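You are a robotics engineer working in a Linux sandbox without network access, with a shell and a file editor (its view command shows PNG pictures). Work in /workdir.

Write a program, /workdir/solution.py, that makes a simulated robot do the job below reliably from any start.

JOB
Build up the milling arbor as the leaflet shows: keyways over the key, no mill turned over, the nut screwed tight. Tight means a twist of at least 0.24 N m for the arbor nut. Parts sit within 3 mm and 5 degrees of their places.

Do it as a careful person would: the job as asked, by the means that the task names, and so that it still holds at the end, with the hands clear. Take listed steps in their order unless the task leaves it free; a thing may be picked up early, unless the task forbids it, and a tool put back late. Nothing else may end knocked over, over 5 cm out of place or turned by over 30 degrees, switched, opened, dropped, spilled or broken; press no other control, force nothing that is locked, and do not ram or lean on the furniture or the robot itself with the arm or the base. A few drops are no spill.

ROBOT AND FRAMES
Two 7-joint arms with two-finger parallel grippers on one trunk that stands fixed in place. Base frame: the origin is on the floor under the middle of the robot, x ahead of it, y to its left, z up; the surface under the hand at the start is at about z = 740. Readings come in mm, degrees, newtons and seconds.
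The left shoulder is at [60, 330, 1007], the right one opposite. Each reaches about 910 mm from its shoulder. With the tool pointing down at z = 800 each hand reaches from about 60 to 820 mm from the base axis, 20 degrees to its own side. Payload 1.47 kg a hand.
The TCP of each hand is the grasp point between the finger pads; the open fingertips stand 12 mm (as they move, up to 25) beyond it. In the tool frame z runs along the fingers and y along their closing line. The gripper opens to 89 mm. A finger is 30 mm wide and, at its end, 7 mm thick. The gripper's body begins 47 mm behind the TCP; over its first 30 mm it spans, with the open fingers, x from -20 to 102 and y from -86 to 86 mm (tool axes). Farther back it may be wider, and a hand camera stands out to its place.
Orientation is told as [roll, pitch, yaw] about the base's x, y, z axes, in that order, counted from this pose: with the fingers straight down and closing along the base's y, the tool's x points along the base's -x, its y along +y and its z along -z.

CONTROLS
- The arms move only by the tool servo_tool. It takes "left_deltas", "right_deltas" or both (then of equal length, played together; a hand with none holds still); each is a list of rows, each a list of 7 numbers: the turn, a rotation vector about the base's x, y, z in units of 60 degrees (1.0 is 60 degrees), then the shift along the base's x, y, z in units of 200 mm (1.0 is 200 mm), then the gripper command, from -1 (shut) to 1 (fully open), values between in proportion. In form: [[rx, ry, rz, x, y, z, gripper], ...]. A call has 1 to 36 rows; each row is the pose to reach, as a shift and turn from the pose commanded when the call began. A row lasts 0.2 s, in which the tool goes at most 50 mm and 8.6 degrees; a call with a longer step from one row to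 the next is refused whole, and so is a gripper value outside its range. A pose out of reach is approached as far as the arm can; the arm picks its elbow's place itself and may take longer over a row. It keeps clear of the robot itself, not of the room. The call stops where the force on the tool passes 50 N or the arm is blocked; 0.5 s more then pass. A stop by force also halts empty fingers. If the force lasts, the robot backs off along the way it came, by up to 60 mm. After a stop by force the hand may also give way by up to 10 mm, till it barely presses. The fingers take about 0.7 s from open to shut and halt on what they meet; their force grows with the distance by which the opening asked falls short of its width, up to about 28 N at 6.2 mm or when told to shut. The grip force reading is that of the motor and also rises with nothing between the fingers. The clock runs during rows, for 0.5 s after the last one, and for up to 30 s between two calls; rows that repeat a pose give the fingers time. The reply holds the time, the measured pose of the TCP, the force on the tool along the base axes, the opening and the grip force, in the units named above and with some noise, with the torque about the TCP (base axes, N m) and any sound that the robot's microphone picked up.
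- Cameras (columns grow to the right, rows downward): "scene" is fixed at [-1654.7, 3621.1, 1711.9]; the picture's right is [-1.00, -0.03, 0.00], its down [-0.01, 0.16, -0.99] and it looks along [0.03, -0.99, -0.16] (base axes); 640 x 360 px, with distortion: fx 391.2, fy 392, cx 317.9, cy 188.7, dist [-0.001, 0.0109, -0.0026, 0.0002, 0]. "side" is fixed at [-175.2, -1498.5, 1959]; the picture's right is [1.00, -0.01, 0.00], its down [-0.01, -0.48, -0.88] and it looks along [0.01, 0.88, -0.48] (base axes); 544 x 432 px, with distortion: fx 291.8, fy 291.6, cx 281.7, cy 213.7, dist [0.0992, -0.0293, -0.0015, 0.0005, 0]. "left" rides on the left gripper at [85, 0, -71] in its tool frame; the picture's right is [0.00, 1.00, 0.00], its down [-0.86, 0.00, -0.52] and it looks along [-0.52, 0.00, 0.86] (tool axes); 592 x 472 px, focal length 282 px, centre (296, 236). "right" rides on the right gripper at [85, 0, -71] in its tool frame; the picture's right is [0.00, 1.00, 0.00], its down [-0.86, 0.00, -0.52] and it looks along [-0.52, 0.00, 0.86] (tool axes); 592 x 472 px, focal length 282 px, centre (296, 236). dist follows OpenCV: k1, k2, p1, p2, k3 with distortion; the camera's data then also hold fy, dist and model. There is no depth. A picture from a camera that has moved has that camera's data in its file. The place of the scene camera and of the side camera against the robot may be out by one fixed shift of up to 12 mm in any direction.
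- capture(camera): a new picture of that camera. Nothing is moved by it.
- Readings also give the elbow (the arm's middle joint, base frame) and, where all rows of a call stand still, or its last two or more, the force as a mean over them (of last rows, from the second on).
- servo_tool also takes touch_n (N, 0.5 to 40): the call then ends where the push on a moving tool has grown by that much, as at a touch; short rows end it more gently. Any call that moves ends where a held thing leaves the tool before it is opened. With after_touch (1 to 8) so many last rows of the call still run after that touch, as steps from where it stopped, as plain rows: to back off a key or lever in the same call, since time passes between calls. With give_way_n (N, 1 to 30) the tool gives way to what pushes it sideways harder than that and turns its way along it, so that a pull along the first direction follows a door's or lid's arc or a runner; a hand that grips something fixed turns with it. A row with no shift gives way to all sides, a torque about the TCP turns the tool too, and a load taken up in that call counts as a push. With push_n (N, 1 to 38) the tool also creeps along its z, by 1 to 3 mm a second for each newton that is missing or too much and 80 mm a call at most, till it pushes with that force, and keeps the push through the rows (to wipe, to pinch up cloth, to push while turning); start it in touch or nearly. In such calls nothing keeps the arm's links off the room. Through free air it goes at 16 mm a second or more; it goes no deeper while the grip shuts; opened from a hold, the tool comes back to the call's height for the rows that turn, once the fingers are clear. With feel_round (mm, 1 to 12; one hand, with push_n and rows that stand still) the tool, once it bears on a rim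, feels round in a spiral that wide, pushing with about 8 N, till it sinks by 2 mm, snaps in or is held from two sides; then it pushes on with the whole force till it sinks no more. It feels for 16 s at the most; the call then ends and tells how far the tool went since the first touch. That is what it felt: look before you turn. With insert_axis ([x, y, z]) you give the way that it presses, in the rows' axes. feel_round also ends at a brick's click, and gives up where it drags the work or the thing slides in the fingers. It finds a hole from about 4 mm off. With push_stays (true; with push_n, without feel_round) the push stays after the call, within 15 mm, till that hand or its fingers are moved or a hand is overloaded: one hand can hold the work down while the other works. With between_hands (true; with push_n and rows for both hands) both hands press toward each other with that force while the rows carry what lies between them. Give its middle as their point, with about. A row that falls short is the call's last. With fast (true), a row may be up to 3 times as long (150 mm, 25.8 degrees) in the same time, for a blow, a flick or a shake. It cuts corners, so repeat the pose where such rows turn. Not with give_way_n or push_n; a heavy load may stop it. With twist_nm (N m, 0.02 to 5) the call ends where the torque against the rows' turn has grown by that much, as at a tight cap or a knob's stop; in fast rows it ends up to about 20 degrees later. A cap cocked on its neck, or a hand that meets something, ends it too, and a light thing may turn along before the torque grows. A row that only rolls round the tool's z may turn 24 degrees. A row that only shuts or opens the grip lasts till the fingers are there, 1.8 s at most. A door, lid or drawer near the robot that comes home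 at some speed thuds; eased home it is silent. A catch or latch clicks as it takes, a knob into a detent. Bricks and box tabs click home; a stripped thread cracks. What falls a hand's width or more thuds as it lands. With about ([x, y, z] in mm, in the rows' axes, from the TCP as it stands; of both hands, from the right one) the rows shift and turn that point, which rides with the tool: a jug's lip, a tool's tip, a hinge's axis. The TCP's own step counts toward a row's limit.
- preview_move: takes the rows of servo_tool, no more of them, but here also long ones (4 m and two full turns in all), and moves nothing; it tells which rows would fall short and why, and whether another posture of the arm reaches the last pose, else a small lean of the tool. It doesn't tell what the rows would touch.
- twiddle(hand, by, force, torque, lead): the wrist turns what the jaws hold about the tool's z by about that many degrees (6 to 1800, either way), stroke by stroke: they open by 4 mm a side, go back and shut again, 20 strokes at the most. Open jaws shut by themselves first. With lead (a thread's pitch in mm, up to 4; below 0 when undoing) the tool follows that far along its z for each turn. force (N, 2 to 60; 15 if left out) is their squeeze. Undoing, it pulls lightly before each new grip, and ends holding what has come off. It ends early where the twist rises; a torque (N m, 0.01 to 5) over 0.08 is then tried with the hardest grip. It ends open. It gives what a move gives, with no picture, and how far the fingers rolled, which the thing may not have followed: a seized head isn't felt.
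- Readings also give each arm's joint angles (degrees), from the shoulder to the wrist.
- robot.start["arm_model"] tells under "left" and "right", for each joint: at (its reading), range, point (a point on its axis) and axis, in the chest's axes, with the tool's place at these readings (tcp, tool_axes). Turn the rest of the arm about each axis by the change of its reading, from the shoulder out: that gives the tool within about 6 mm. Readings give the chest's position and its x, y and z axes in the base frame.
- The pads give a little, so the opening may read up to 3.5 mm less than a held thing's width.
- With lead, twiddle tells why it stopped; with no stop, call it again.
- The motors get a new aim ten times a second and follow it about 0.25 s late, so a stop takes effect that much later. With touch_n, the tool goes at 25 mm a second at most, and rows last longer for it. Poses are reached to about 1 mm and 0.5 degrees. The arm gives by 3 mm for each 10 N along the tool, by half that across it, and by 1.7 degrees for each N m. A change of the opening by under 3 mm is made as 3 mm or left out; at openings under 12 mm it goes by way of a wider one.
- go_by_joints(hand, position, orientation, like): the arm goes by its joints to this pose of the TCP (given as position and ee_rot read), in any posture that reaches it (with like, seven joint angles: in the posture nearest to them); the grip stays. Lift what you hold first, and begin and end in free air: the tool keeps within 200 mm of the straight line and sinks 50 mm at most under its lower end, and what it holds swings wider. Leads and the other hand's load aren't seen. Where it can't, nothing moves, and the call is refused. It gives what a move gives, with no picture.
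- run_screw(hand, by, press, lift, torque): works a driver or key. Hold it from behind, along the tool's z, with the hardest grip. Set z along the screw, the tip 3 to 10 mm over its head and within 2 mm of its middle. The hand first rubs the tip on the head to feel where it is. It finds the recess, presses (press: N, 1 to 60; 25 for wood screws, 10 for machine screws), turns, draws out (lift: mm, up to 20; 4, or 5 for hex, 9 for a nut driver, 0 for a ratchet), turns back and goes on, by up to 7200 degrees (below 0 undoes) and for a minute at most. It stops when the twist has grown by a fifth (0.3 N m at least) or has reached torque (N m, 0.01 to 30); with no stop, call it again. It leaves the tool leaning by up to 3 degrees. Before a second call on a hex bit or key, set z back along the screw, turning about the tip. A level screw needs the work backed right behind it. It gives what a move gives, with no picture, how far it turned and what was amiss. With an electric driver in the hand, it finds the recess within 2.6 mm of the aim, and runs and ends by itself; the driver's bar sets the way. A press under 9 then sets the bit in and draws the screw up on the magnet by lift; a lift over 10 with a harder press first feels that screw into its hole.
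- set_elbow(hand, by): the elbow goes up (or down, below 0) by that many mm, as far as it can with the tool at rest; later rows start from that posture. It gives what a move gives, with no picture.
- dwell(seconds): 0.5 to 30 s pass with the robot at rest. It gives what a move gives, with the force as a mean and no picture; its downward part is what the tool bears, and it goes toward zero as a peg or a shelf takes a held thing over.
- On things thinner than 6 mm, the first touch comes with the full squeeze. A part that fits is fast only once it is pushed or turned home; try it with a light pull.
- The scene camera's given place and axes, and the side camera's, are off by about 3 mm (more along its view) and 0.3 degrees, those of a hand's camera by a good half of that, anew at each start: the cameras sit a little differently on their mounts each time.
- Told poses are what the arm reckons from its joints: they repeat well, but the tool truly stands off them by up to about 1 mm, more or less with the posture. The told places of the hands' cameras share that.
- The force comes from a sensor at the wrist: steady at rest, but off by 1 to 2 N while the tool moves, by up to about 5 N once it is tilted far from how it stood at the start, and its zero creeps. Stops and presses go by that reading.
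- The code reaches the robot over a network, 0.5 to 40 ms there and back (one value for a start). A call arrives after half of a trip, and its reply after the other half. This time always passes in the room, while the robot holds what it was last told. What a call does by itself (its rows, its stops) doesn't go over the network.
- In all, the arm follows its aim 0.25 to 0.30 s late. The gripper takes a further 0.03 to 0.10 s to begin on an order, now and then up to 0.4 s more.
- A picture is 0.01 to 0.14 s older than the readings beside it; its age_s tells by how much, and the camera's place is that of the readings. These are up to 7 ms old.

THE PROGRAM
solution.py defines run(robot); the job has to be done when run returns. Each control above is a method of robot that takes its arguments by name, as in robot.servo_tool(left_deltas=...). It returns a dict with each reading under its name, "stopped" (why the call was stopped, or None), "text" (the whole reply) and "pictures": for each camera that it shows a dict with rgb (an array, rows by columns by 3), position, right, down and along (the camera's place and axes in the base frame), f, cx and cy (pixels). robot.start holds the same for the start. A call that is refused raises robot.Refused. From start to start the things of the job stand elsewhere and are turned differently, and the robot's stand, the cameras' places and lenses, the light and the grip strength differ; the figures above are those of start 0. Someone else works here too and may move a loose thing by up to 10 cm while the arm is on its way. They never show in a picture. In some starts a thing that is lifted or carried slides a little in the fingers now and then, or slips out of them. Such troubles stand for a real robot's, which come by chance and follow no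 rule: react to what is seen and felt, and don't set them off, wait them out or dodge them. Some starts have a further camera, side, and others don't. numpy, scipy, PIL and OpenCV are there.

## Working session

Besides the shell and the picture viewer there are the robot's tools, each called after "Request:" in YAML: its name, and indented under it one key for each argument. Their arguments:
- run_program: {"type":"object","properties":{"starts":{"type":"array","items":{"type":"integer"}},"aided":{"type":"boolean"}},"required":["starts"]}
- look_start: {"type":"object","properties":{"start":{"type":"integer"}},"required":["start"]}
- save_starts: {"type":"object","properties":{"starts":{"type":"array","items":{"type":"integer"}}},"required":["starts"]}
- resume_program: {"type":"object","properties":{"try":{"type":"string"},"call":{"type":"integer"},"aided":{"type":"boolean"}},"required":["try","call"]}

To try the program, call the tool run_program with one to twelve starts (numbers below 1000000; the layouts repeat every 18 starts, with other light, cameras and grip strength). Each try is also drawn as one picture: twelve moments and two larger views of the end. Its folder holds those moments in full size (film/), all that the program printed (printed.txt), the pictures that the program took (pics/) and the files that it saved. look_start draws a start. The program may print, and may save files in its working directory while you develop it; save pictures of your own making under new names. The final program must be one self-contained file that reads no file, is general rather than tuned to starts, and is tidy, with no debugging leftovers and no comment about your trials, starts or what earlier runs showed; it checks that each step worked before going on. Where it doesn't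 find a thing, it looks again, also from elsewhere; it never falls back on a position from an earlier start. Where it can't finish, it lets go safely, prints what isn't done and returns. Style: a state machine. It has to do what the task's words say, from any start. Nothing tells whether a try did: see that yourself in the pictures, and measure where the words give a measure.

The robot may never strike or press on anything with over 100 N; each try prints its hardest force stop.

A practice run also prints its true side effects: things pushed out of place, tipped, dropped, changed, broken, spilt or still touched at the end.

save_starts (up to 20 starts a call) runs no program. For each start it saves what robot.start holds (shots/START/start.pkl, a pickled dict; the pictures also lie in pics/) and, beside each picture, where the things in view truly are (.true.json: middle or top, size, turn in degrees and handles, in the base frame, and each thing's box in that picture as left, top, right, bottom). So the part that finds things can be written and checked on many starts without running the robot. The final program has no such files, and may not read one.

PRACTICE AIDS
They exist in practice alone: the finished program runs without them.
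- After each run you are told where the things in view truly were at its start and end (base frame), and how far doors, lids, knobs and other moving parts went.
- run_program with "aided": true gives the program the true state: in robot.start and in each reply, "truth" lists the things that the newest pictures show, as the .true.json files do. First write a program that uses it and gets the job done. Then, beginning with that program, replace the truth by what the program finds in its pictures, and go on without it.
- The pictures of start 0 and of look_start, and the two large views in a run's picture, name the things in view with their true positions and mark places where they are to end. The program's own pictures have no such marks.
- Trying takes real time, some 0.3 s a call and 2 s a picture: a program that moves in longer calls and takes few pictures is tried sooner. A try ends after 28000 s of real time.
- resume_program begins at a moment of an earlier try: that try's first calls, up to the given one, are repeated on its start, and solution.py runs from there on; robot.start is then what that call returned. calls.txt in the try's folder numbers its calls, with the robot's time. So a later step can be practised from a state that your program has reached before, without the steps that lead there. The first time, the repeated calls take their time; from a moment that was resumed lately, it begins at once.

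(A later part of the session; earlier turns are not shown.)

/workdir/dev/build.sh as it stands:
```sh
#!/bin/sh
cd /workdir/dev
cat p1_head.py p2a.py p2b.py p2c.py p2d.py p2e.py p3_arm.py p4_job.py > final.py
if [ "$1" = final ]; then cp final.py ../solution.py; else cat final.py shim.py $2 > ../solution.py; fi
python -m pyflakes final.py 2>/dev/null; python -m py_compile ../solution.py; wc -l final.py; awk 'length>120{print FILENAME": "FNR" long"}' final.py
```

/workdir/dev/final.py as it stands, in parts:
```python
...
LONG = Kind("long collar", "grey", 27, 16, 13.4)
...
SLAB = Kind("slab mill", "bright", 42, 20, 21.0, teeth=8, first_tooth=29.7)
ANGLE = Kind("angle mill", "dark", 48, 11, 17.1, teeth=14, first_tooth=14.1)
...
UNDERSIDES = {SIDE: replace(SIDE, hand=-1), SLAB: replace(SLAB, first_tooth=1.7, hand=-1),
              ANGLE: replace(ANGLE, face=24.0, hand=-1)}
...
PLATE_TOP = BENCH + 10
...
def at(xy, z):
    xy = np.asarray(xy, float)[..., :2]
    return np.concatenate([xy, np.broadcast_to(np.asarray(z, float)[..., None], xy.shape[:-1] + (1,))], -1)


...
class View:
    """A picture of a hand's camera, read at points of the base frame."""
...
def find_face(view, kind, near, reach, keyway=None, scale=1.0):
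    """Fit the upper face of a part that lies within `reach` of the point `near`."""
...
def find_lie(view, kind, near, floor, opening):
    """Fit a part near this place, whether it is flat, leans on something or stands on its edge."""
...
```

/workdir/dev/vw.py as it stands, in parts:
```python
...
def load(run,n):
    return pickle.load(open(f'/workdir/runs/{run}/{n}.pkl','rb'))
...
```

View /workdir/runs/054_start1055/film.png

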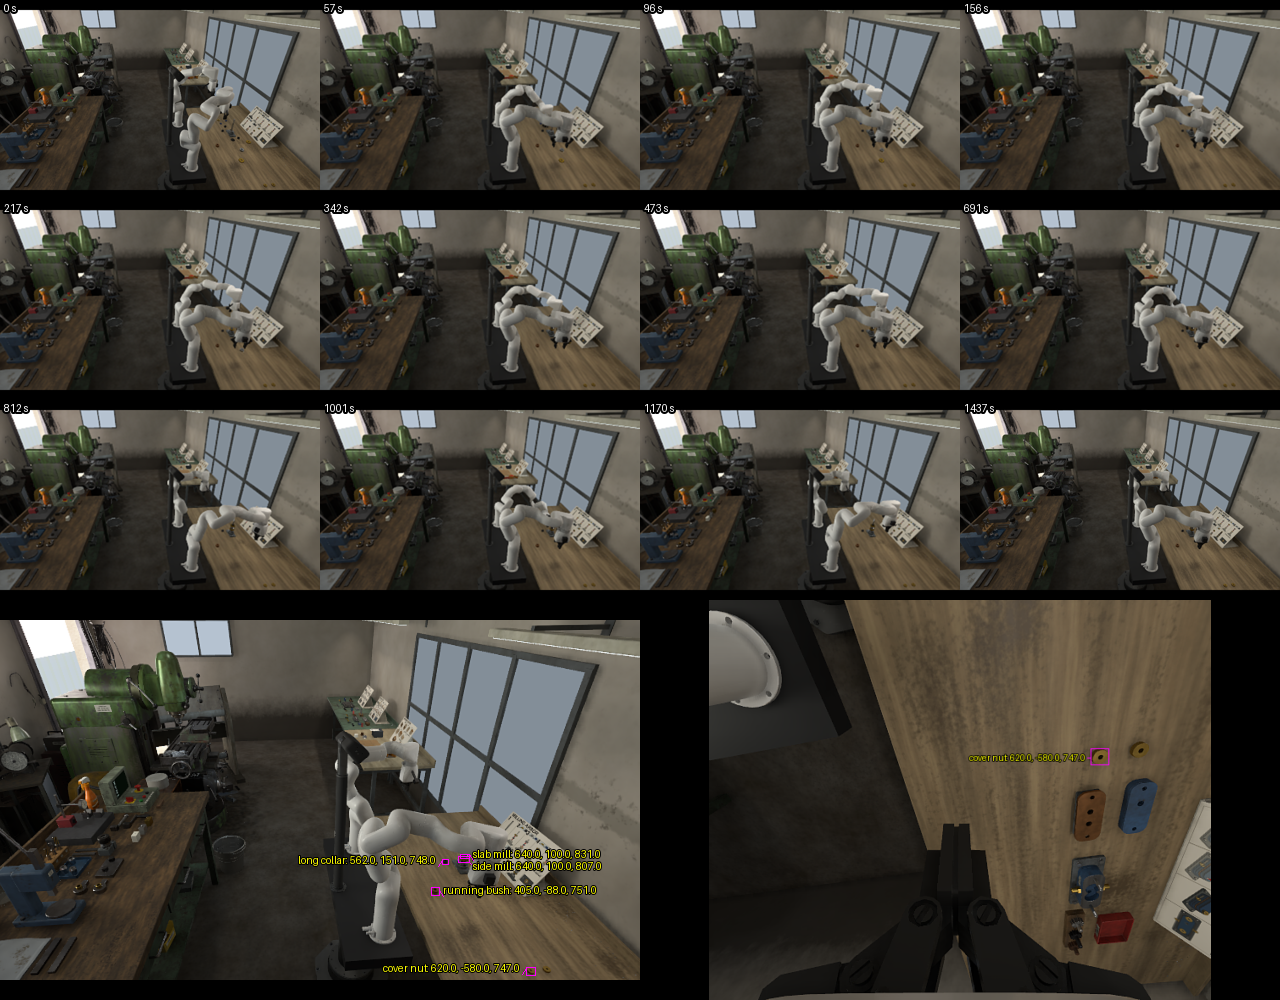

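```bash
cd /workdir/runs/054_start1055; python - <<'E'
import cv2, numpy as np, json
n=['296_left','301_left','323_left','328_left','337_left','374_right','418_left','462_right']
ims=[]
for k in n:
    im=cv2.imread(f'pics/{k}.png'); j=json.load(open(f'pics/{k}.json')); print(k,j.get('position'),j.get('time_s'))
    cv2.putText(im,k,(10,30),0,1,(0,255,255),2); ims.append(cv2.resize(im,None,fx=.7,fy=.7,interpolation=cv2.INTER_AREA))
cv2.imwrite('/workdir/dev/v_1055.png',np.vstack([np.hstack(ims[:4]),np.hstack(ims[4:])]))
E
sed -n 272,326p calls.txt | tr '\n' ';'
```

```text
296_left [597.9, -92.4, 868.8] None
301_left [598.5, -92.6, 833.9] None
323_left [594.0, -92.6, 868.9] None
328_left [598.8, -93.4, 833.6] None
337_left [517.3, 71.4, 1057.0] None
374_right [638.8, 36.6, 912.9] None
418_left [639.3, 163.5, 913.2] None
462_right [640.2, 39.2, 912.0] None
272 500.6 s capture;273 502.1 s go_by_joints;274 502.1 s capture;275 503.4 s go_by_joints;276 503.4 s capture;277 508.4 s go_by_joints;278 511.4 s go_by_joints;279 514.6 s servo_tool;280 514.6 s capture;281 517.7 s servo_tool;282 520.3 s servo_tool;283 521.5 s servo_tool;284 523.1 s servo_tool;285 523.1 s capture;286 525.1 s servo_tool;287 528.3 s servo_tool;288 530.5 s servo_tool;289 531.9 s servo_tool;290 533.7 s servo_tool;291 534.9 s servo_tool;292 536.3 s servo_tool;293 536.3 s capture;294 537.9 s servo_tool;295 539.4 s go_by_joints;296 539.5 s capture;297 541.5 s go_by_joints;298 541.6 s capture;299 542.8 s go_by_joints;300 542.9 s capture;301 545.5 s go_by_joints;302 547.7 s go_by_joints;303 547.7 s capture;304 549.8 s go_by_joints;305 549.9 s capture;306 551.1 s go_by_joints;307 551.1 s capture;308 556.5 s go_by_joints;309 556.5 s capture;310 559.4 s go_by_joints;311 559.4 s capture;312 561.5 s go_by_joints;313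 561.5 s capture;314 564.4 s go_by_joints;315 564.5 s capture;316 566.2 s go_by_joints;317 568.2 s go_by_joints;318 568.3 s capture;319 571.1 s go_by_joints;320 571.2 s capture;321 574.0 s go_by_joints;322 574.0 s capture;323 577.6 s go_by_joints;324 577.6 s capture;325 585.7 s go_by_joints;326 587.6 s go_by_joints;
```

View /workdir/dev/v_1055.png

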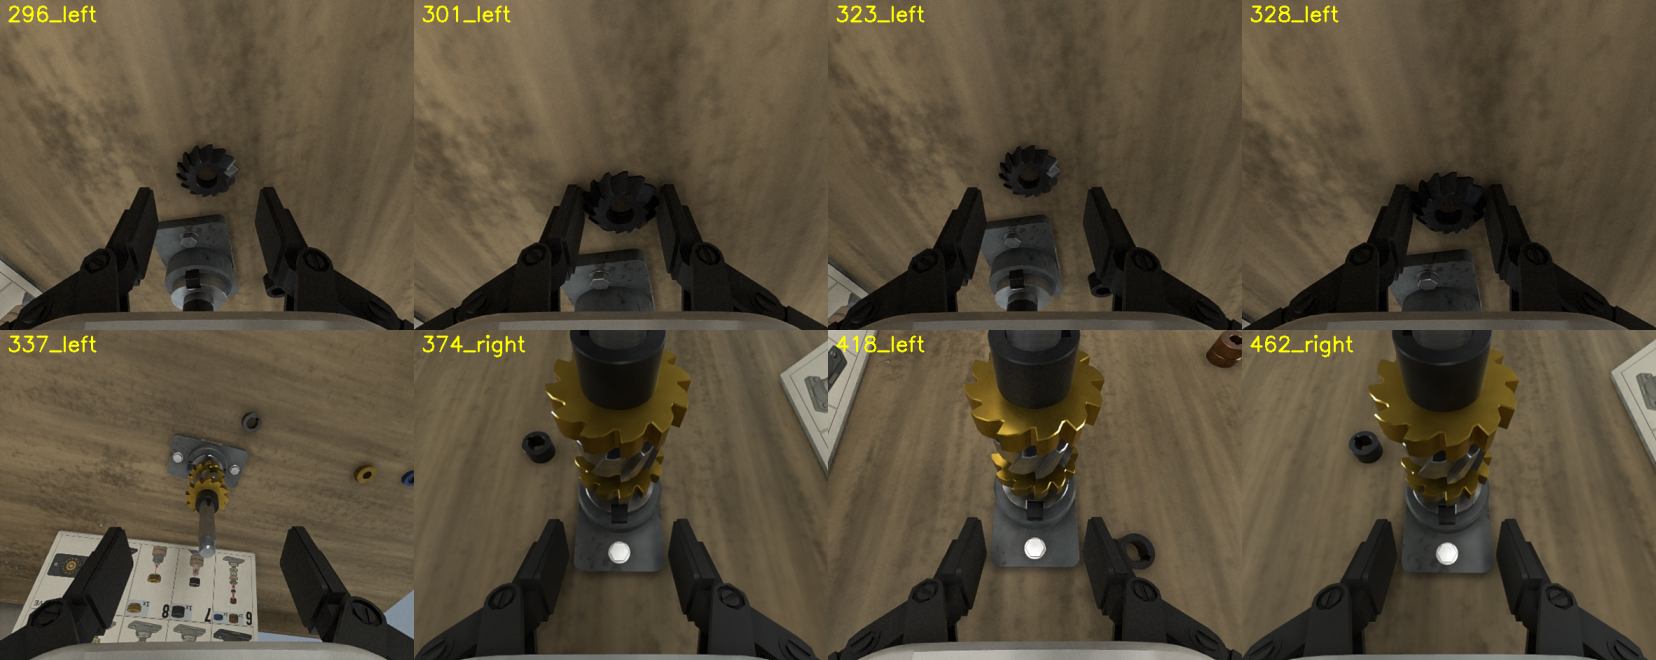

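```bash
cd /workdir/dev; cat > peek.py <<'E'

def run(robot):
    s = robot.start
    print(s.get('stopped'))
    for h in ('left', 'right'):
        print(h, [s[h + '_' + k] for k in ('position', 'ee_rot', 'force', 'wrist_torque', 'gripper_width', 'finger_force')])
    h = min(('left', 'right'), key=lambda h: s[h + '_position'][2])
    for cam in (h, 'scene', h):
        r = robot.capture(camera=cam)
        print(cam, [(t['name'], t['centre'], t['yaw'], t.get('tilt'), t.get('foot_top_z')) for t in r['truth'] if 'angle' in t['name']])
E
./build.sh dev peek.py
```

```text
1529 final.py
```

Request:
resume_program:
  try: "054_start1055"
  call: 288
  aided: true

```text
start 1055: the program ran to its end; ended at 531 s after 3 calls; force stops 0; side effects: ga angle is still touched; picture: runs/055_start1055/film.png
truly, at the start (base frame, mm): long collar middle [686.0, 9.0, 748.0], turned -53.0 degrees; side mill middle [766.0, -61.0, 745.0], turned -63.0 degrees; short collar middle [587.0, 460.0, 744.0], turned 24.0 degrees; slab mill middle [629.0, -174.0, 750.0], turned -69.0 degrees; short collar middle [692.0, 351.0, 744.0], turned 123.0 degrees; side mill middle [559.0, -304.0, 745.0], turned -26.0 degrees; long collar middle [562.0, 151.0, 748.0], turned -125.0 degrees; angle mill middle [613.0, -8.0, 745.0], turned -8.0 degrees; short collar middle [600.0, 297.0, 744.0], turned 107.0 degrees; running bush middle [405.0, -88.0, 751.0], turned 160.0 degrees; long collar middle [628.0, 230.0, 748.0], turned -139.0 degrees; arbor nut middle [597.0, 370.0, 747.0], turned -88.0 degrees
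truly, at the end (base frame, mm): long collar middle [640.0, 100.0, 868.0], turned -91.0 degrees; side mill middle [640.0, 100.0, 855.0], turned -91.0 degrees; slab mill middle [640.0, 100.0, 831.0], turned -91.0 degrees; side mill middle [640.0, 100.0, 807.0], turned -91.0 degrees; long collar middle [562.0, 151.0, 748.0], turned -125.0 degrees; angle mill middle [604.0, -34.0, 964.0], turned -90.0 degrees; running bush middle [405.0, -88.0, 751.0], turned 160.0 degrees; leaflet middle [939.0, 53.0, 873.0], turned -86.0 degrees; cover nut middle [620.0, -580.0, 747.0], turned 90.0 degrees
None
left [[603.3, -34.6, 982.0], [0.0, 0.2, -0.9], [0.3, 0.2, -0.9], [-0.04, 0.05, 0.01], 47.5, 26.9]
right [[381.2, -459.8, 1097.1], [-0.1, -0.1, -100.0], [-0.1, 0.0, 0.1], [0.0, -0.01, -0.01], 66.1, 0.1]
left [('angle mill', [604.0, -35.0, 964.0], -90.0, 0, [959.0, 970.0])]
scene [('angle mill', [604.0, -34.0, 964.0], -90.0, 0, [959.0, 970.0])]
left [('angle mill', [604.0, -34.0, 964.0], -90.0, 0, [959.0, 970.0])]
```

Request:
resume_program:
  try: "054_start1055"
  call: 289
  aided: true

```text
start 1055: the program ran to its end; ended at 532 s after 3 calls; force stops 0; side effects: ga angle is still touched; picture: runs/056_start1055/film.png
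truly, at the start (base frame, mm): long collar middle [686.0, 9.0, 748.0], turned -53.0 degrees; side mill middle [766.0, -61.0, 745.0], turned -63.0 degrees; short collar middle [587.0, 460.0, 744.0], turned 24.0 degrees; slab mill middle [629.0, -174.0, 750.0], turned -69.0 degrees; short collar middle [692.0, 351.0, 744.0], turned 123.0 degrees; side mill middle [559.0, -304.0, 745.0], turned -26.0 degrees; long collar middle [562.0, 151.0, 748.0], turned -125.0 degrees; angle mill middle [613.0, -8.0, 745.0], turned -8.0 degrees; short collar middle [600.0, 297.0, 744.0], turned 107.0 degrees; running bush middle [405.0, -88.0, 751.0], turned 160.0 degrees; long collar middle [628.0, 230.0, 748.0], turned -139.0 degrees; arbor nut middle [597.0, 370.0, 747.0], turned -88.0 degrees
truly, at the end (base frame, mm): long collar middle [640.0, 100.0, 868.0], turned -91.0 degrees; side mill middle [640.0, 100.0, 855.0], turned -91.0 degrees; slab mill middle [640.0, 100.0, 831.0], turned -91.0 degrees; side mill middle [640.0, 100.0, 807.0], turned -91.0 degrees; long collar middle [562.0, 151.0, 748.0], turned -125.0 degrees; angle mill middle [639.0, 100.0, 960.0], turned -90.0 degrees; running bush middle [405.0, -88.0, 751.0], turned 160.0 degrees; arbor nut middle [597.0, 370.0, 747.0], turned -88.0 degrees; leaflet middle [939.0, 53.0, 873.0], turned -86.0 degrees; cover nut middle [620.0, -580.0, 747.0], turned 90.0 degrees
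None
left [[639.1, 100.3, 977.7], [0.0, 0.2, -0.5], [0.2, 0.0, -0.7], [-0.01, 0.04, 0.01], 47.5, 26.9]
right [[381.2, -459.7, 1097.1], [-0.1, -0.1, -100.0], [-0.1, -0.1, -0.1], [0.02, 0.0, -0.01], 66.1, 0.1]
left [('angle mill', [639.0, 100.0, 960.0], -90.0, 0, [954.0, 966.0])]
scene [('angle mill', [639.0, 100.0, 960.0], -90.0, 0, [954.0, 966.0])]
left [('angle mill', [639.0, 100.0, 960.0], -90.0, 0, [954.0, 966.0])]
```

```bash
cd /workdir/dev; ./build.sh final; md5sum ../solution.py
```

```text
1529 final.py
3ba8e0974cbdc5536fbefcfd08d42212  ../solution.py
```

```bash
cd /workdir/dev; ./build.sh dev peek.py
```

```text
1529 final.py
```

Request:
resume_program:
  try: "054_start1055"
  call: 290
  aided: true

```text
start 1055: the program ran to its end; ended at 534 s after 3 calls; force stops 0; side effects: none; picture: runs/057_start1055/film.png
truly, at the start (base frame, mm): long collar middle [686.0, 9.0, 748.0], turned -53.0 degrees; side mill middle [766.0, -61.0, 745.0], turned -63.0 degrees; short collar middle [587.0, 460.0, 744.0], turned 24.0 degrees; slab mill middle [629.0, -174.0, 750.0], turned -69.0 degrees; short collar middle [692.0, 351.0, 744.0], turned 123.0 degrees; side mill middle [559.0, -304.0, 745.0], turned -26.0 degrees; long collar middle [562.0, 151.0, 748.0], turned -125.0 degrees; angle mill middle [613.0, -8.0, 745.0], turned -8.0 degrees; short collar middle [600.0, 297.0, 744.0], turned 107.0 degrees; running bush middle [405.0, -88.0, 751.0], turned 160.0 degrees; long collar middle [628.0, 230.0, 748.0], turned -139.0 degrees; arbor nut middle [597.0, 370.0, 747.0], turned -88.0 degrees
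truly, at the end (base frame, mm): side mill middle [640.0, 100.0, 855.0], turned -90.0 degrees; slab mill middle [640.0, 100.0, 831.0], turned -91.0 degrees; side mill middle [640.0, 100.0, 807.0], turned -91.0 degrees; long collar middle [562.0, 151.0, 748.0], turned -125.0 degrees; angle mill middle [640.0, 100.0, 881.0], turned -91.0 degrees; running bush middle [405.0, -88.0, 751.0], turned 160.0 degrees; arbor nut middle [597.0, 370.0, 747.0], turned -88.0 degrees; leaflet middle [939.0, 53.0, 873.0], turned -86.0 degrees; cover nut middle [620.0, -580.0, 747.0], turned 90.0 degrees
None
left [[639.1, 100.2, 977.7], [0.0, 0.2, -0.5], [0.3, 0.0, 0.2], [-0.01, 0.07, 0.0], 61.9, 0.2]
right [[381.2, -459.8, 1097.1], [-0.1, -0.1, -100.0], [-0.3, -0.1, -0.1], [0.01, -0.04, -0.01], 66.1, 0.1]
left [('angle mill', [640.0, 100.0, 881.0], -91.0, 0, [876.0, 887.0])]
scene [('angle mill', [640.0, 100.0, 881.0], -91.0, 0, [876.0, 887.0])]
left [('angle mill', [640.0, 100.0, 881.0], -91.0, 0, [876.0, 887.0])]
```

```bash
cd /workdir/dev; ./build.sh final; md5sum ../solution.py; cd ../runs; grep -h "MISHAP.*lost its load" 0[0-3]*/log.txt | cut -c1-160
```

```text
1529 final.py
3ba8e0974cbdc5536fbefcfd08d42212  ../solution.py
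MISHAP carry slab mill the left hand lost its load [570.5 -19.7 962.8] bottom 937.1
MISHAP carry long collar the left hand lost its load [694.2 195.3 804.6] bottom 777.8
MISHAP carry running bush the left hand lost its load [541.9 -68.9 804.4] bottom 778.8
MISHAP carry long collar the right hand lost its load [ 553.8 -134.7  984.9] bottom 959.0
MISHAP grasp long collar the left hand lost its load [ 555.6 -135.   803.7] bottom 778.3
MISHAP carry short collar the left hand lost its load [689.1 429.  803.8] bottom 777.5
MISHAP carry angle mill the left hand lost its load [462.1 208.8 972.1] bottom 948.4
MISHAP carry angle mill the left hand lost its load [630.2 309.8 800.6] bottom 777.5
MISHAP grasp side mill the right hand lost its load [ 561.  -180.5  801. ] bottom 778.2
MISHAP carry long collar the left hand lost its load [675.9 136.1 804.7] bottom 778.5
MISHAP carry side mill the right hand lost its load [ 620.3 -196.7  801.5] bottom 778.1
MISHAP carry short collar the left hand lost its load [630.6 288.2 804.2] bottom 777.4
MISHAP grasp long collar the left hand lost its load [638.7 484.3 804.7] bottom 777.8
MISHAP carry arbor nut the left hand lost its load [555.  217.4 804.2] bottom 778.0
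MISHAP ferry slab mill the right hand lost its load [ 379.9 -180.7  799.6] bottom 774.5
MISHAP carry arbor nut the left hand lost its load [628.9 145.7 982.7] bottom 956.8
MISHAP ferry slab mill the left hand lost its load [562.4 -33.  922. ] bottom 895.4
MISHAP carry long collar the left hand lost its load [664.4 178.8 804.9] bottom 777.8
MISHAP grasp long collar the left hand lost its load [378.5 243.7 804.7] bottom 778.1
MISHAP carry side mill the left hand lost its load [481.9 146.7 801.5] bottom 778.4
MISHAP carry long collar the right hand lost its load [561.  106.5 924.5] bottom 898.7
MISHAP ferry angle mill the left hand lost its load [591.9   1.3 799.9] bottom 775.3
MISHAP carry slab mill the left hand lost its load [444.3 -61.2 925.1] bottom 900.4
MISHAP carry short collar the left hand lost its load [444.6 144.4 804.4] bottom 779.0
MISHAP carry side mill the right hand lost its load [ 690.7 -110.8  801.7] bottom 778.8
MISHAP grasp running bush the left hand lost its load [646.   48.  803.2] bottom 778.1
MISHAP carry slab mill the right hand lost its load [504.9 147.9 984.4] bottom 959.0
MISHAP carry slab mill the left hand lost its load [493.7  56.  963.5] bottom 938.1
MISHAP carry slab mill the right hand lost its load [495.5  56.7 802.6] bottom 777.5
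MISHAP grasp side mill the right hand lost its load [714.2 -59.4 801.4] bottom 778.1
MISHAP carry side mill the right hand lost its load [674.2 -76.5 959.4] bottom 935.6
MISHAP carry running bush the right hand lost its load [ 590.2 -109.5  983.1] bottom 957.8
MISHAP carry long collar the left hand lost its load [ 454.8 -116.5 1028.1] bottom 1002.2
MISHAP carry short collar the left hand lost its load [547.5 173.7 804.1] bottom 777.9
MISHAP carry short collar the right hand lost its load [ 556.2 -114.   803.7] bottom 777.6
MISHAP carry long collar the right hand lost its load [ 591.8 -249.8  981. ] bottom 954.5
MISHAP carry angle mill the right hand lost its load [ 694.7 -428.8  801. ] bottom 777.2
MISHAP grasp angle mill the right hand lost its load [ 712.  -442.6  801. ] bottom 777.4
MISHAP grasp long collar the left hand lost its load [428.4 274.2 804.3] bottom 778.0
MISHAP carry short collar the left hand lost its load [626.  285.8 984.3] bottom 958.0
MISHAP carry short collar the left hand lost its load [627.5 285.4 948. ] bottom 921.5
MISHAP carry slab mill the left hand lost its load [558.4 -93.5 802.8] bottom 777.7
MISHAP carry angle mill the left hand lost its load [605.  205.6 978.7] bottom 955.3
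MISHAP carry short collar the left hand lost its load [618.5 256.4 933.4] bottom 906.9
MISHAP carry arbor nut the left hand lost its load [553.6 286.2 984. ] bottom 958.5
MISHAP grasp arbor nut the left hand lost its load [624.3 184.8 807.5] bottom 777.7
MISHAP ferry side mill the left hand lost its load [500.  390.1 797.9] bottom 774.7
MISHAP carry side mill the left hand lost its load [465.4 -78.8 801.6] bottom 778.4
MISHAP grasp side mill the left hand lost its load [462.7 -86.9 801.5] bottom 777.6
MISHAP carry side mill the left hand lost its load [519.8 -71.4 915.6] bottom 892.6
MISHAP carry short collar the left hand lost its load [675.4 198.  803.7] bottom 777.2
MISHAP carry short collar the left hand lost its load [422.5 188.3 803.7] bottom 777.5
MISHAP carry short collar the left hand lost its load [436.1  24.1 804.4] bottom 778.2
MISHAP grasp short collar the left hand lost its load [672.   19.5 803.8] bottom 778.0
MISHAP carry side mill the right hand lost its load [689.2 -99.9 937. ] bottom 913.5
MISHAP grasp side mill the right hand lost its load [688.1 -98.2 801.6] bottom 777.8
MISHAP carry side mill the right hand lost its load [687.3 -99.2 982.3] bottom 958.9
MISHAP carry short collar the left hand lost its load [ 505.8 -147.4  977.9] bottom 952.0
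MISHAP carry short collar the left hand lost its load [590.3 152.1 980.3] bottom 954.3
MISHAP ferry angle mill the left hand lost its load [733.3 138.7 906.8] bottom 881.8
MISHAP carry side mill the right hand lost its load [584.9  34.3 801.3] bottom 778.3
MISHAP grasp long collar the left hand lost its load [ 455.8 -116.9  804. ] bottom 777.9
MISHAP ferry slab mill the right hand lost its load [ 380.7 -389.2 1028.9] bottom 1004.2
MISHAP carry short collar the left hand lost its load [705.6 123.4 804.6] bottom 778.3
MISHAP carry short collar the left hand lost its load [ 534.5 -144.6  925.2] bottom 898.9
MISHAP carry long collar the right hand lost its load [ 469.5 -180.1  804.1] bottom 778.0
MISHAP carry short collar the right hand lost its load [ 585.6 -129.7  804.2] bottom 778.0
MISHAP carry side mill the right hand lost its load [384.7 201.4 801.9] bottom 778.7
MISHAP grasp side mill the right hand lost its load [ 634.4 -106.8  801.7] bottom 778.1
MISHAP carry side mill the right hand lost its load [ 634.2 -106.5  924.1] bottom 900.7
MISHAP carry long collar the left hand lost its load [675.1 136.3 983.1] bottom 958.3
MISHAP carry long collar the left hand lost its load [605.  374.9 803.9] bottom 777.6
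MISHAP carry short collar the left hand lost its load [603.2 264.3 804.4] bottom 777.9
MISHAP grasp running bush the left hand lost its load [559.6 -62.1 803.9] bottom 778.2
MISHAP grasp running bush the left hand lost its load [560.4 -52.7 804.6] bottom 778.9
MISHAP carry running bush the left hand lost its load [560.2 -52.1 983.5] bottom 957.3
MISHAP carry long collar the left hand lost its load [570.1 -74.2 803.8] bottom 777.8
MISHAP grasp running bush the left hand lost its load [ 564.2 -124.9  803.3] bottom 778.3
MISHAP grasp running bush the left hand lost its load [ 560.3 -121.3  803.4] bottom 778.7
MISHAP carry running bush the left hand lost its load [ 545.8 -114.   983.8] bottom 959.3
MISHAP carry side mill the left hand lost its load [435.2  65.6 925.4] bottom 902.9
MISHAP carry arbor nut the left hand lost its load [555.  235.2 919.2] bottom 893.3
MISHAP carry short collar the left hand lost its load [678.4 255.1 803.5] bottom 777.3
MISHAP ferry side mill the right hand lost its load [649.9 -74.1 802.3] bottom 776.6
MISHAP carry angle mill the left hand lost its load [570.5  23.5 801. ] bottom 777.3
MISHAP carry running bush the left hand lost its load [511.1 -18.8 803.7] bottom 778.9
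```

```bash
cd /workdir/dev; grep -n "def find_lie" -B32 -A62 final.py; grep -h "= find_lie" ../runs/0[2-5]*/log.txt | grep -v "'tilt', 0)" | cut -c20-170 | sort | uniq | head -70
```

```text
283-    """How a part rests, taken as a plain ring."""
284-    middle: np.ndarray
285-    tilt: float                 # of its axis from the vertical
286-    toward: float               # the bearing that its upper face looks to
287-    plainness: float
288-
289-
290-def half_height(kind, tilt):
291-    return np.abs(heading(tilt)) @ [kind.height / 2, kind.diameter / 2]
292-
293-
294-def ring_edges(kind, tilt, toward, eye):
295-    """The edges of a tilted ring that are seen from the direction `eye`, from its middle; the outermost come first.
296-
297-    With points and normals comes a weight for each piece, by its length in the picture.
298-    """
299-    cos, sin = heading(tilt)
300-    axis = at(sin * heading(toward), cos)
301-    axis *= np.copysign(1, axis @ eye)
302-    side = np.cross(axis, eye) / np.linalg.norm(np.cross(axis, eye))
303-    (near, far), half = np.array([kind.face, kind.diameter / 2]) * (0.94 if kind.teeth else 1), kind.height / 2
304-    flanks = [line((-half, sign * far), (half, sign * near), 2)[0][..., ::-1] for sign in (-1, 1)]
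305-    arc = circle(1, 8, -90, 180)[0]
306-    outer = np.concatenate([far * arc - half * UP, half * UP - near * arc, *flanks])
307-    inner = np.concatenate([near * arc, circle(kind.bore, 12)[0]]) + half * UP
308-    points = np.concatenate([outer, inner]) @ [np.cross(side, axis), side, axis]
309-    normals = np.cross(points[:, 2] - points[:, 0], eye)
310-    lengths = np.linalg.norm(normals, axis=1) + 1e-6
311-    weights = lengths * np.repeat([1, min(2.5 * axis @ eye, 1)], [len(outer), len(inner)])
312-    return points, (normals / lengths[:, None])[:, None], weights / weights.sum()
313-
314-
315:def find_lie(view, kind, near, floor, opening):
316-    """Fit a part near this place, whether it is flat, leans on something or stands on its edge."""
317-    eye = view.origin - at(near, floor + kind.diameter / 2)
318-    eye /= np.linalg.norm(eye)
319-
320-    def seen(xy, tilt, toward, blur=1.0):
321-        points, normals, weights = ring_edges(kind, tilt, toward, eye)
322-        middles = at(xy, floor + half_height(kind, tilt))[..., None, :]
323-        edges = view.edge(middles[..., None, :] + points, blur * normals)
324-        inside = middles + 0.8 * points[:len(points) // 2, 1]
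325-        colour = view.like(kind, inside) & view.shows(inside, opening)
326-        return np.where(view.shows(middles + points[:, 1], opening), edges, 0.3) @ weights * (1 + colour.mean(-1)) / 2
327-
328-    spots = near + square_grid(21, 1.5).reshape(-1, 2)
329-
330-    def fit(tilt, towards):
331-        scores = np.array([seen(spots, tilt, toward, 3) for toward in towards])
332-        row, column = np.unravel_index(scores.argmax(), scores.shape)
333-        pose = [*spots[column], tilt, towards[row]]
334-        for blur in (2, 1):
335-            pose = climb(lambda v: seen(v[:2], *v[2:], blur), pose, [0.7, 0.7, 4, 4])
336-        tilt = wrap(2 * pose[2]) / 2
337-        middle = at(pose[:2], floor + half_height(kind, tilt))
338-        return Lie(middle, abs(tilt), pose[3] + 180 * (tilt < 0), seen(pose[:2], *pose[2:]))
339-
340-    fits = [fit(0, [0]), fit(25, np.arange(0, 360, 20)), fit(90, np.arange(0, 180, 10))]
341-    return max(fits, key=lambda lie: lie.plainness)
342-
343-
344-# ---------------------------------------------------------------- the bench from above
345-
346-CELL = 1.5
347-GRID = np.stack(np.meshgrid(np.arange(260.0, 950, CELL), np.arange(-800.0, 800, CELL), indexing="ij"), -1)
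348-
349-
350-class Chart(Tint):
351-    """A view laid flat on the bench, its tints taken against the wood around each cell."""
352-
353-    def __init__(self, view):
354-        points = at(GRID, BENCH + 8)
355-        self.origin, self.seen = view.origin, view.shows(points)
356-        tint, wood = cv2.GaussianBlur(view.colours(points) @ TO_TINT, (0, 0), 0.7), view.wood
357-        for _ in range(2):
358-            self.wood = self.seen & np.all(np.abs(tint - wood) < [0.7, 0.08, 0.12], -1)
359-            plain = self.wood.astype(np.float32)
360-            weight = cv2.blur(plain, (61, 61))[..., None]
361-            wood = (cv2.blur(tint * plain[..., None], (61, 61)) + 0.01 * wood) / (weight + 0.01)
362-        super().__init__(tint - wood)
363-
364-    def behind(self, xy, radius, top):
365-        """The cells that an upright cylinder on the bench covers."""
366-        ray = self.origin[:2] - GRID
367-        highest = (top - BENCH - 8) / (self.origin[2] - BENCH - 8)
368-        share = np.clip(((xy - GRID) * ray).sum(-1) / ((ray * ray).sum(-1) + 1e-6), 0, highest)
369-        return np.linalg.norm(GRID + share[..., None] * ray - xy, axis=-1) < radius
370-
371-    def beside(self, leaflet):
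372-        """The cells that are seen and that the leaflet does not cover."""
373-        if leaflet is None:
374-            return self.seen
375-        run, rise = heading(LEAFLET_SLOPE)
376-        middle = at((leaflet.left + leaflet.right) / 2, BENCH + 8)
377-        normal = at(-rise * leaflet.back, run)
angle mill [ 585.47 -188.15  774.14] tilt 88 toward 242 pl 0.54 TRUE ([578.0, -204.0, 770.0], 'kw', -46.0, 'tilt', 41)
angle mill [ 624.52 -169.04  754.93] tilt 24 toward 245 pl 0.64 TRUE ([624.0, -168.0, 755.0], 'kw', -99.0, 'tilt', 25)
angle mill [546.89  13.88 750.16] tilt 11 toward 163 pl 0.58 TRUE ([546.0, 14.0, 752.0], 'kw', 120.0, 'tilt', 17)
angle mill [547.48  15.17 753.85] tilt 21 toward 164 pl 0.61 TRUE ([548.0, 13.0, 753.0], 'kw', 121.0, 'tilt', 18)
angle mill [556.68  85.43 749.97] tilt 11 toward 66 pl 0.62 TRUE ([558.0, 86.0, 750.0], 'kw', -139.0, 'tilt', 12)
angle mill [556.8   86.38 753.92] tilt 22 toward 103 pl 0.60 TRUE ([558.0, 86.0, 750.0], 'kw', -139.0, 'tilt', 12)
angle mill [557.54  85.04 745.78] tilt 1 toward 5 pl 0.64 TRUE ([558.0, 86.0, 750.0], 'kw', -139.0, 'tilt', 12)
angle mill [557.58  82.08 745.6 ] tilt 0 toward 175 pl 0.65 TRUE ([558.0, 86.0, 750.0], 'kw', -139.0, 'tilt', 12)
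angle mill [557.6   81.82 745.72] tilt 1 toward 186 pl 0.65 TRUE ([558.0, 86.0, 750.0], 'kw', -139.0, 'tilt', 12)
angle mill [557.71  86.22 751.83] tilt 16 toward 131 pl 0.66 TRUE ([558.0, 86.0, 750.0], 'kw', -139.0, 'tilt', 12)
angle mill [558.05  84.87 745.58] tilt 0 toward 183 pl 0.62 TRUE ([558.0, 86.0, 750.0], 'kw', -139.0, 'tilt', 12)
angle mill [558.19  81.89 745.88] tilt 1 toward 183 pl 0.64 TRUE ([558.0, 86.0, 750.0], 'kw', -139.0, 'tilt', 12)
angle mill [573.5   71.69 749.24] tilt 9 toward 265 pl 0.64 TRUE ([574.0, 71.0, 751.0], 'kw', -158.0, 'tilt', 15)
angle mill [576.51  79.65 755.22] tilt 25 toward 280 pl 0.61 TRUE ([578.0, 80.0, 755.0], 'kw', -160.0, 'tilt', 24)
angle mill [586.07  64.97 746.32] tilt 2 toward -1 pl 0.62 TRUE ([586.0, 64.0, 750.0], 'kw', -95.0, 'tilt', 12)
angle mill [586.19  65.55 746.16] tilt 2 toward 194 pl 0.63 TRUE ([586.0, 64.0, 750.0], 'kw', -95.0, 'tilt', 12)
angle mill [587.85  84.46 757.27] tilt 32 toward 276 pl 0.71 TRUE ([588.0, 85.0, 757.0], 'kw', -96.0, 'tilt', 30)
angle mill [596.65  71.96 756.02] tilt 28 toward 118 pl 0.61 TRUE ([596.0, 71.0, 755.0], 'kw', 157.0, 'tilt', 25)
arbor nut [ 415.2  -178.4   747.02] tilt 0 toward -2 pl 0.64 TRUE None
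arbor nut [ 416.58 -175.71  753.45] tilt 27 toward 45 pl 0.63 TRUE None
arbor nut [ 447.86 -214.63  756.06] tilt 89 toward 309 pl 0.61 TRUE ([448.0, -215.0, 756.0], 'kw', 130.0, 'tilt', 90)
arbor nut [431.03  70.76 756.05] tilt 90 toward 201 pl 0.63 TRUE ([431.0, 71.0, 756.0], 'kw', -160.0, 'tilt', 90)
arbor nut [590.61 -41.55 753.54] tilt 27 toward 202 pl 0.71 TRUE ([591.0, -42.0, 751.0], 'kw', 152.0, 'tilt', 23)
arbor nut [594.49 -41.25 753.62] tilt 28 toward 193 pl 0.72 TRUE ([596.0, -42.0, 752.0], 'kw', 150.0, 'tilt', 30)
arbor nut [597.37 -44.07 755.47] tilt 39 toward 185 pl 0.65 TRUE ([599.0, -43.0, 754.0], 'kw', 152.0, 'tilt', 40)
arbor nut [617.92 -44.86 758.71] tilt 6 toward 190 pl 0.75 TRUE ([618.0, -46.0, 758.0], 'kw', 147.0, 'tilt', 5)
long collar [ 393.37 -194.68  753.59] tilt 89 toward 181 pl 0.91 TRUE ([393.0, -195.0, 754.0], 'kw', 2.0, 'tilt', 90)
long collar [ 408.27 -134.37] tilt 88 toward 240 pl 0.73 TRUE ([408.0, -135.0, 753.0], 'kw', 60.0, 'tilt', 90)
long collar [ 414.5  -123.07] tilt 88 toward 61 pl 0.72 TRUE ([415.0, -124.0, 753.0], 'kw', 60.0, 'tilt', 90)
long collar [ 415.22 -123.86] tilt 87 toward 56 pl 0.79 TRUE ([415.0, -124.0, 754.0], 'kw', 59.0, 'tilt', 90)
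long collar [ 425.3  -181.97  748.16] tilt 1 toward 8 pl 0.94 TRUE ([425.0, -182.0, 748.0], 'kw', 79.0, 'tilt', 180)
long collar [ 426.91 -136.8 ] tilt 89 toward 62 pl 0.75 TRUE ([427.0, -138.0, 753.0], 'kw', 60.0, 'tilt', 90)
long collar [ 433.4  -125.72] tilt 88 toward 240 pl 0.75 TRUE ([434.0, -126.0, 754.0], 'kw', 59.0, 'tilt', 90)
long collar [ 433.63 -124.2 ] tilt 88 toward 61 pl 0.70 TRUE ([434.0, -125.0, 753.0], 'kw', 60.0, 'tilt', 90)
long collar [ 616.55 -179.87  753.68] tilt 89 toward 81 pl 0.79 TRUE ([616.0, -178.0, 754.0], 'kw', 81.0, 'tilt', 90)
long collar [ 810.   -679.5   764.21] tilt 84 toward 269 pl 0.29 TRUE ([871.0, -51.0, 754.0], 'kw', -110.0, 'tilt', 90)
long collar [ 810.44 -679.95  763.61] tilt 89 toward 90 pl 0.29 TRUE ([871.0, -51.0, 754.0], 'kw', -110.0, 'tilt', 90)
long collar [ 811.15 -678.67  763.67] tilt 89 toward 271 pl 0.32 TRUE ([871.0, -51.0, 754.0], 'kw', -110.0, 'tilt', 90)
long collar [ 819.66 -684.17  763.87] tilt 87 toward 1 pl 0.29 TRUE ([871.0, -51.0, 754.0], 'kw', -110.0, 'tilt', 90)
long collar [ 820.89 -679.88  763.7 ] tilt 89 toward 271 pl 0.30 TRUE ([871.0, -51.0, 754.0], 'kw', -110.0, 'tilt', 90)
long collar [ 821.4  -680.17  763.59] tilt 89 toward 90 pl 0.28 TRUE ([871.0, -51.0, 754.0], 'kw', -110.0, 'tilt', 90)
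long collar [ 821.75 -679.94  763.7 ] tilt 89 toward 270 pl 0.30 TRUE ([871.0, -51.0, 754.0], 'kw', -110.0, 'tilt', 90)
long collar [ 823.1  -678.5   763.69] tilt 89 toward 270 pl 0.31 TRUE ([871.0, -51.0, 754.0], 'kw', -110.0, 'tilt', 90)
long collar [ 823.65 -678.37  763.62] tilt 89 toward 280 pl 0.28 TRUE ([871.0, -51.0, 754.0], 'kw', -110.0, 'tilt', 90)
long collar [ 823.96 -685.52  763.73] tilt 30 toward 295 pl 0.27 TRUE ([871.0, -51.0, 754.0], 'kw', -110.0, 'tilt', 90)
long collar [ 827.27 -678.82  764.02] tilt 86 toward 269 pl 0.32 TRUE ([871.0, -51.0, 754.0], 'kw', -110.0, 'tilt', 90)
long collar [ 830.07 -679.92  763.78] tilt 88 toward 270 pl 0.32 TRUE ([871.0, -51.0, 754.0], 'kw', -110.0, 'tilt', 90)
long collar [ 830.51 -678.76  764.2 ] tilt 85 toward 271 pl 0.29 TRUE ([871.0, -51.0, 754.0], 'kw', -110.0, 'tilt', 90)
long collar [ 830.88 -678.61  764.18] tilt 85 toward 271 pl 0.29 TRUE ([871.0, -51.0, 754.0], 'kw', -110.0, 'tilt', 90)
long collar [378.61  45.74 753.92] tilt 87 toward 248 pl 0.70 TRUE ([379.0, 46.0, 754.0], 'kw', 66.0, 'tilt', 90)
long collar [424.84  18.49] tilt 87 toward 270 pl 0.64 TRUE ([426.0, 19.0, 754.0], 'kw', 87.0, 'tilt', 90)
long collar [425.48  71.4 ] tilt 88 toward 90 pl 0.78 TRUE ([426.0, 71.0, 753.0], 'kw', 90.0, 'tilt', 90)
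long collar [425.67  92.56] tilt 88 toward 90 pl 0.83 TRUE ([426.0, 92.0, 753.0], 'kw', 90.0, 'tilt', 90)
long collar [426.    74.26] tilt 86 toward 93 pl 0.88 TRUE ([426.0, 74.0, 753.0], 'kw', 90.0, 'tilt', 90)
long collar [426.14  90.77] tilt 88 toward 270 pl 0.82 TRUE ([426.0, 91.0, 753.0], 'kw', 90.0, 'tilt', 90)
long collar [426.16  56.64] tilt 88 toward 271 pl 0.78 TRUE ([426.0, 57.0, 753.0], 'kw', 90.0, 'tilt', 90)
long collar [426.42  38.35] tilt 89 toward 271 pl 0.77 TRUE ([427.0, 38.0, 753.0], 'kw', 90.0, 'tilt', 90)
long collar [426.5   72.17] tilt 89 toward 269 pl 0.77 TRUE ([426.0, 72.0, 753.0], 'kw', 90.0, 'tilt', 90)
long collar [428.4  90.1] tilt 87 toward 272 pl 0.68 TRUE ([427.0, 90.0, 753.0], 'kw', 90.0, 'tilt', 90)
long collar [534.72 142.15 753.79] tilt 88 toward 252 pl 0.77 TRUE ([534.0, 143.0, 754.0], 'kw', 67.0, 'tilt', 90)
long collar [536.45  13.79 752.94] tilt 25 toward 32 pl 0.83 TRUE ([529.0, 8.0, 748.0], 'kw', -141.0, 'tilt', 180)
long collar [539.21  48.41 752.58] tilt 23 toward 185 pl 0.80 TRUE ([540.0, 48.0, 752.0], 'kw', 175.0, 'tilt', 22)
long collar [541.63  47.59 752.78] tilt 24 toward 177 pl 0.84 TRUE ([542.0, 48.0, 753.0], 'kw', 175.0, 'tilt', 24)
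long collar [543.98  47.42 753.64] tilt 30 toward 180 pl 0.85 TRUE ([544.0, 48.0, 753.0], 'kw', 175.0, 'tilt', 28)
long collar [573.59  47.23 761.7 ] tilt 18 toward 188 pl 0.71 TRUE ([574.0, 48.0, 762.0], 'kw', 169.0, 'tilt', 18)
long collar [586.86 137.98 748.44] tilt 2 toward 198 pl 0.91 TRUE ([587.0, 138.0, 748.0], 'kw', 29.0, 'tilt', 180)
long collar [592.93   1.52 753.87] tilt 87 toward 252 pl 0.85 TRUE ([587.0, 1.0, 754.0], 'kw', -109.0, 'tilt', 90)
long collar [655.04 -92.31 753.68] tilt 89 toward 130 pl 0.78 TRUE ([655.0, -91.0, 754.0], 'kw', 131.0, 'tilt', 90)
long collar [872.55 -49.28 753.89] tilt 87 toward 70 pl 0.74 TRUE ([871.0, -51.0, 754.0], 'kw', -110.0, 'tilt', 90)
running bush [ 469.45 -377.81  758.19] tilt 89 toward 159 pl 0.67 TRUE ([466.0, -379.0, 758.0], 'kw', -20.0, 'tilt', 90)
```

```bash
cd /workdir/dev; python - <<'E'
import json,cv2,numpy as np
from final import *
np.set_printoptions(precision=1,suppress=True)
D='/workdir/runs/054_start1055/pics/'
for k in '374_right 418_left 462_right 506_left 550_right 593_left 637_right 680_left 722_right 765_left'.split():
    j=json.load(open(D+k+'.json')); j={a:(np.array(b) if isinstance(b,list) else b) for a,b in j.items()}; j['rgb']=cv2.imread(D+k+'.png')[...,::-1].copy()
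    v=View(j,np.zeros(3)); xy=np.array([640,100+(48 if 'right' in k else -48)],float)
    for kind in (ANGLE,LONG,SLAB) if k<'46' else (ANGLE,):
        f=find_face(v,kind,at(xy,PLATE_TOP+kind.height),12)
        l=find_lie(v,UNDERSIDES[kind] if f.upside_down else kind,xy,PLATE_TOP,62)
        print(k,kind.name,j['position'],'face %.2f'%f.plainness,f.upside_down,'lie',l.middle,'tilt %.0f toward %.0f pl %.2f'%(l.tilt,l.toward,l.plainness))
E
```

```text
374_right angle mill [638.8  36.6 912.9] face 0.56 False lie [662.  129.  774.1] tilt 89 toward 162 pl 0.42
374_right long collar [638.8  36.6 912.9] face 0.55 False lie [657.4 130.7 764. ] tilt 86 toward 323 pl 0.39
374_right slab mill [638.8  36.6 912.9] face 0.45 True lie [640.8 129.3 767.9] tilt 25 toward 264 pl 0.31
418_left angle mill [639.3 163.5 913.2] face 0.64 True lie [625.9  60.6 767.6] tilt 33 toward 316 pl 0.43
418_left long collar [639.3 163.5 913.2] face 0.63 False lie [619.2  71.5 763.9] tilt 87 toward 336 pl 0.54
418_left slab mill [639.3 163.5 913.2] face 0.62 False lie [639.9  72.  768.2] tilt 26 toward 82 pl 0.36
462_right angle mill [640.2  39.2 912. ] face 0.56 True lie [647.4 133.3 774.1] tilt 88 toward 310 pl 0.35
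506_left angle mill [639.3 163.5 913.5] face 0.59 True lie [626.6  59.7 766.8] tilt 30 toward 314 pl 0.41
550_right angle mill [639.9  38.  912.5] face 0.55 False lie [661.2 127.1 774.2] tilt 88 toward 163 pl 0.42
593_left angle mill [639.9 163.9 914.2] face 0.63 True lie [627.1  67.  774.1] tilt 89 toward 129 pl 0.45
637_right angle mill [639.2  37.7 911.8] face 0.56 False lie [661.8 128.5 774.1] tilt 88 toward 163 pl 0.43
680_left angle mill [639.5 162.8 913.3] face 0.62 True lie [623.5  70.9 774.2] tilt 88 toward 322 pl 0.40
722_right angle mill [640.2  38.6 912.9] face 0.53 False lie [651.6 126.9 774.1] tilt 89 toward 291 pl 0.37
765_left angle mill [640.1 163.2 913. ] face 0.62 True lie [624.2  71.3 774.5] tilt 83 toward 312 pl 0.41
```

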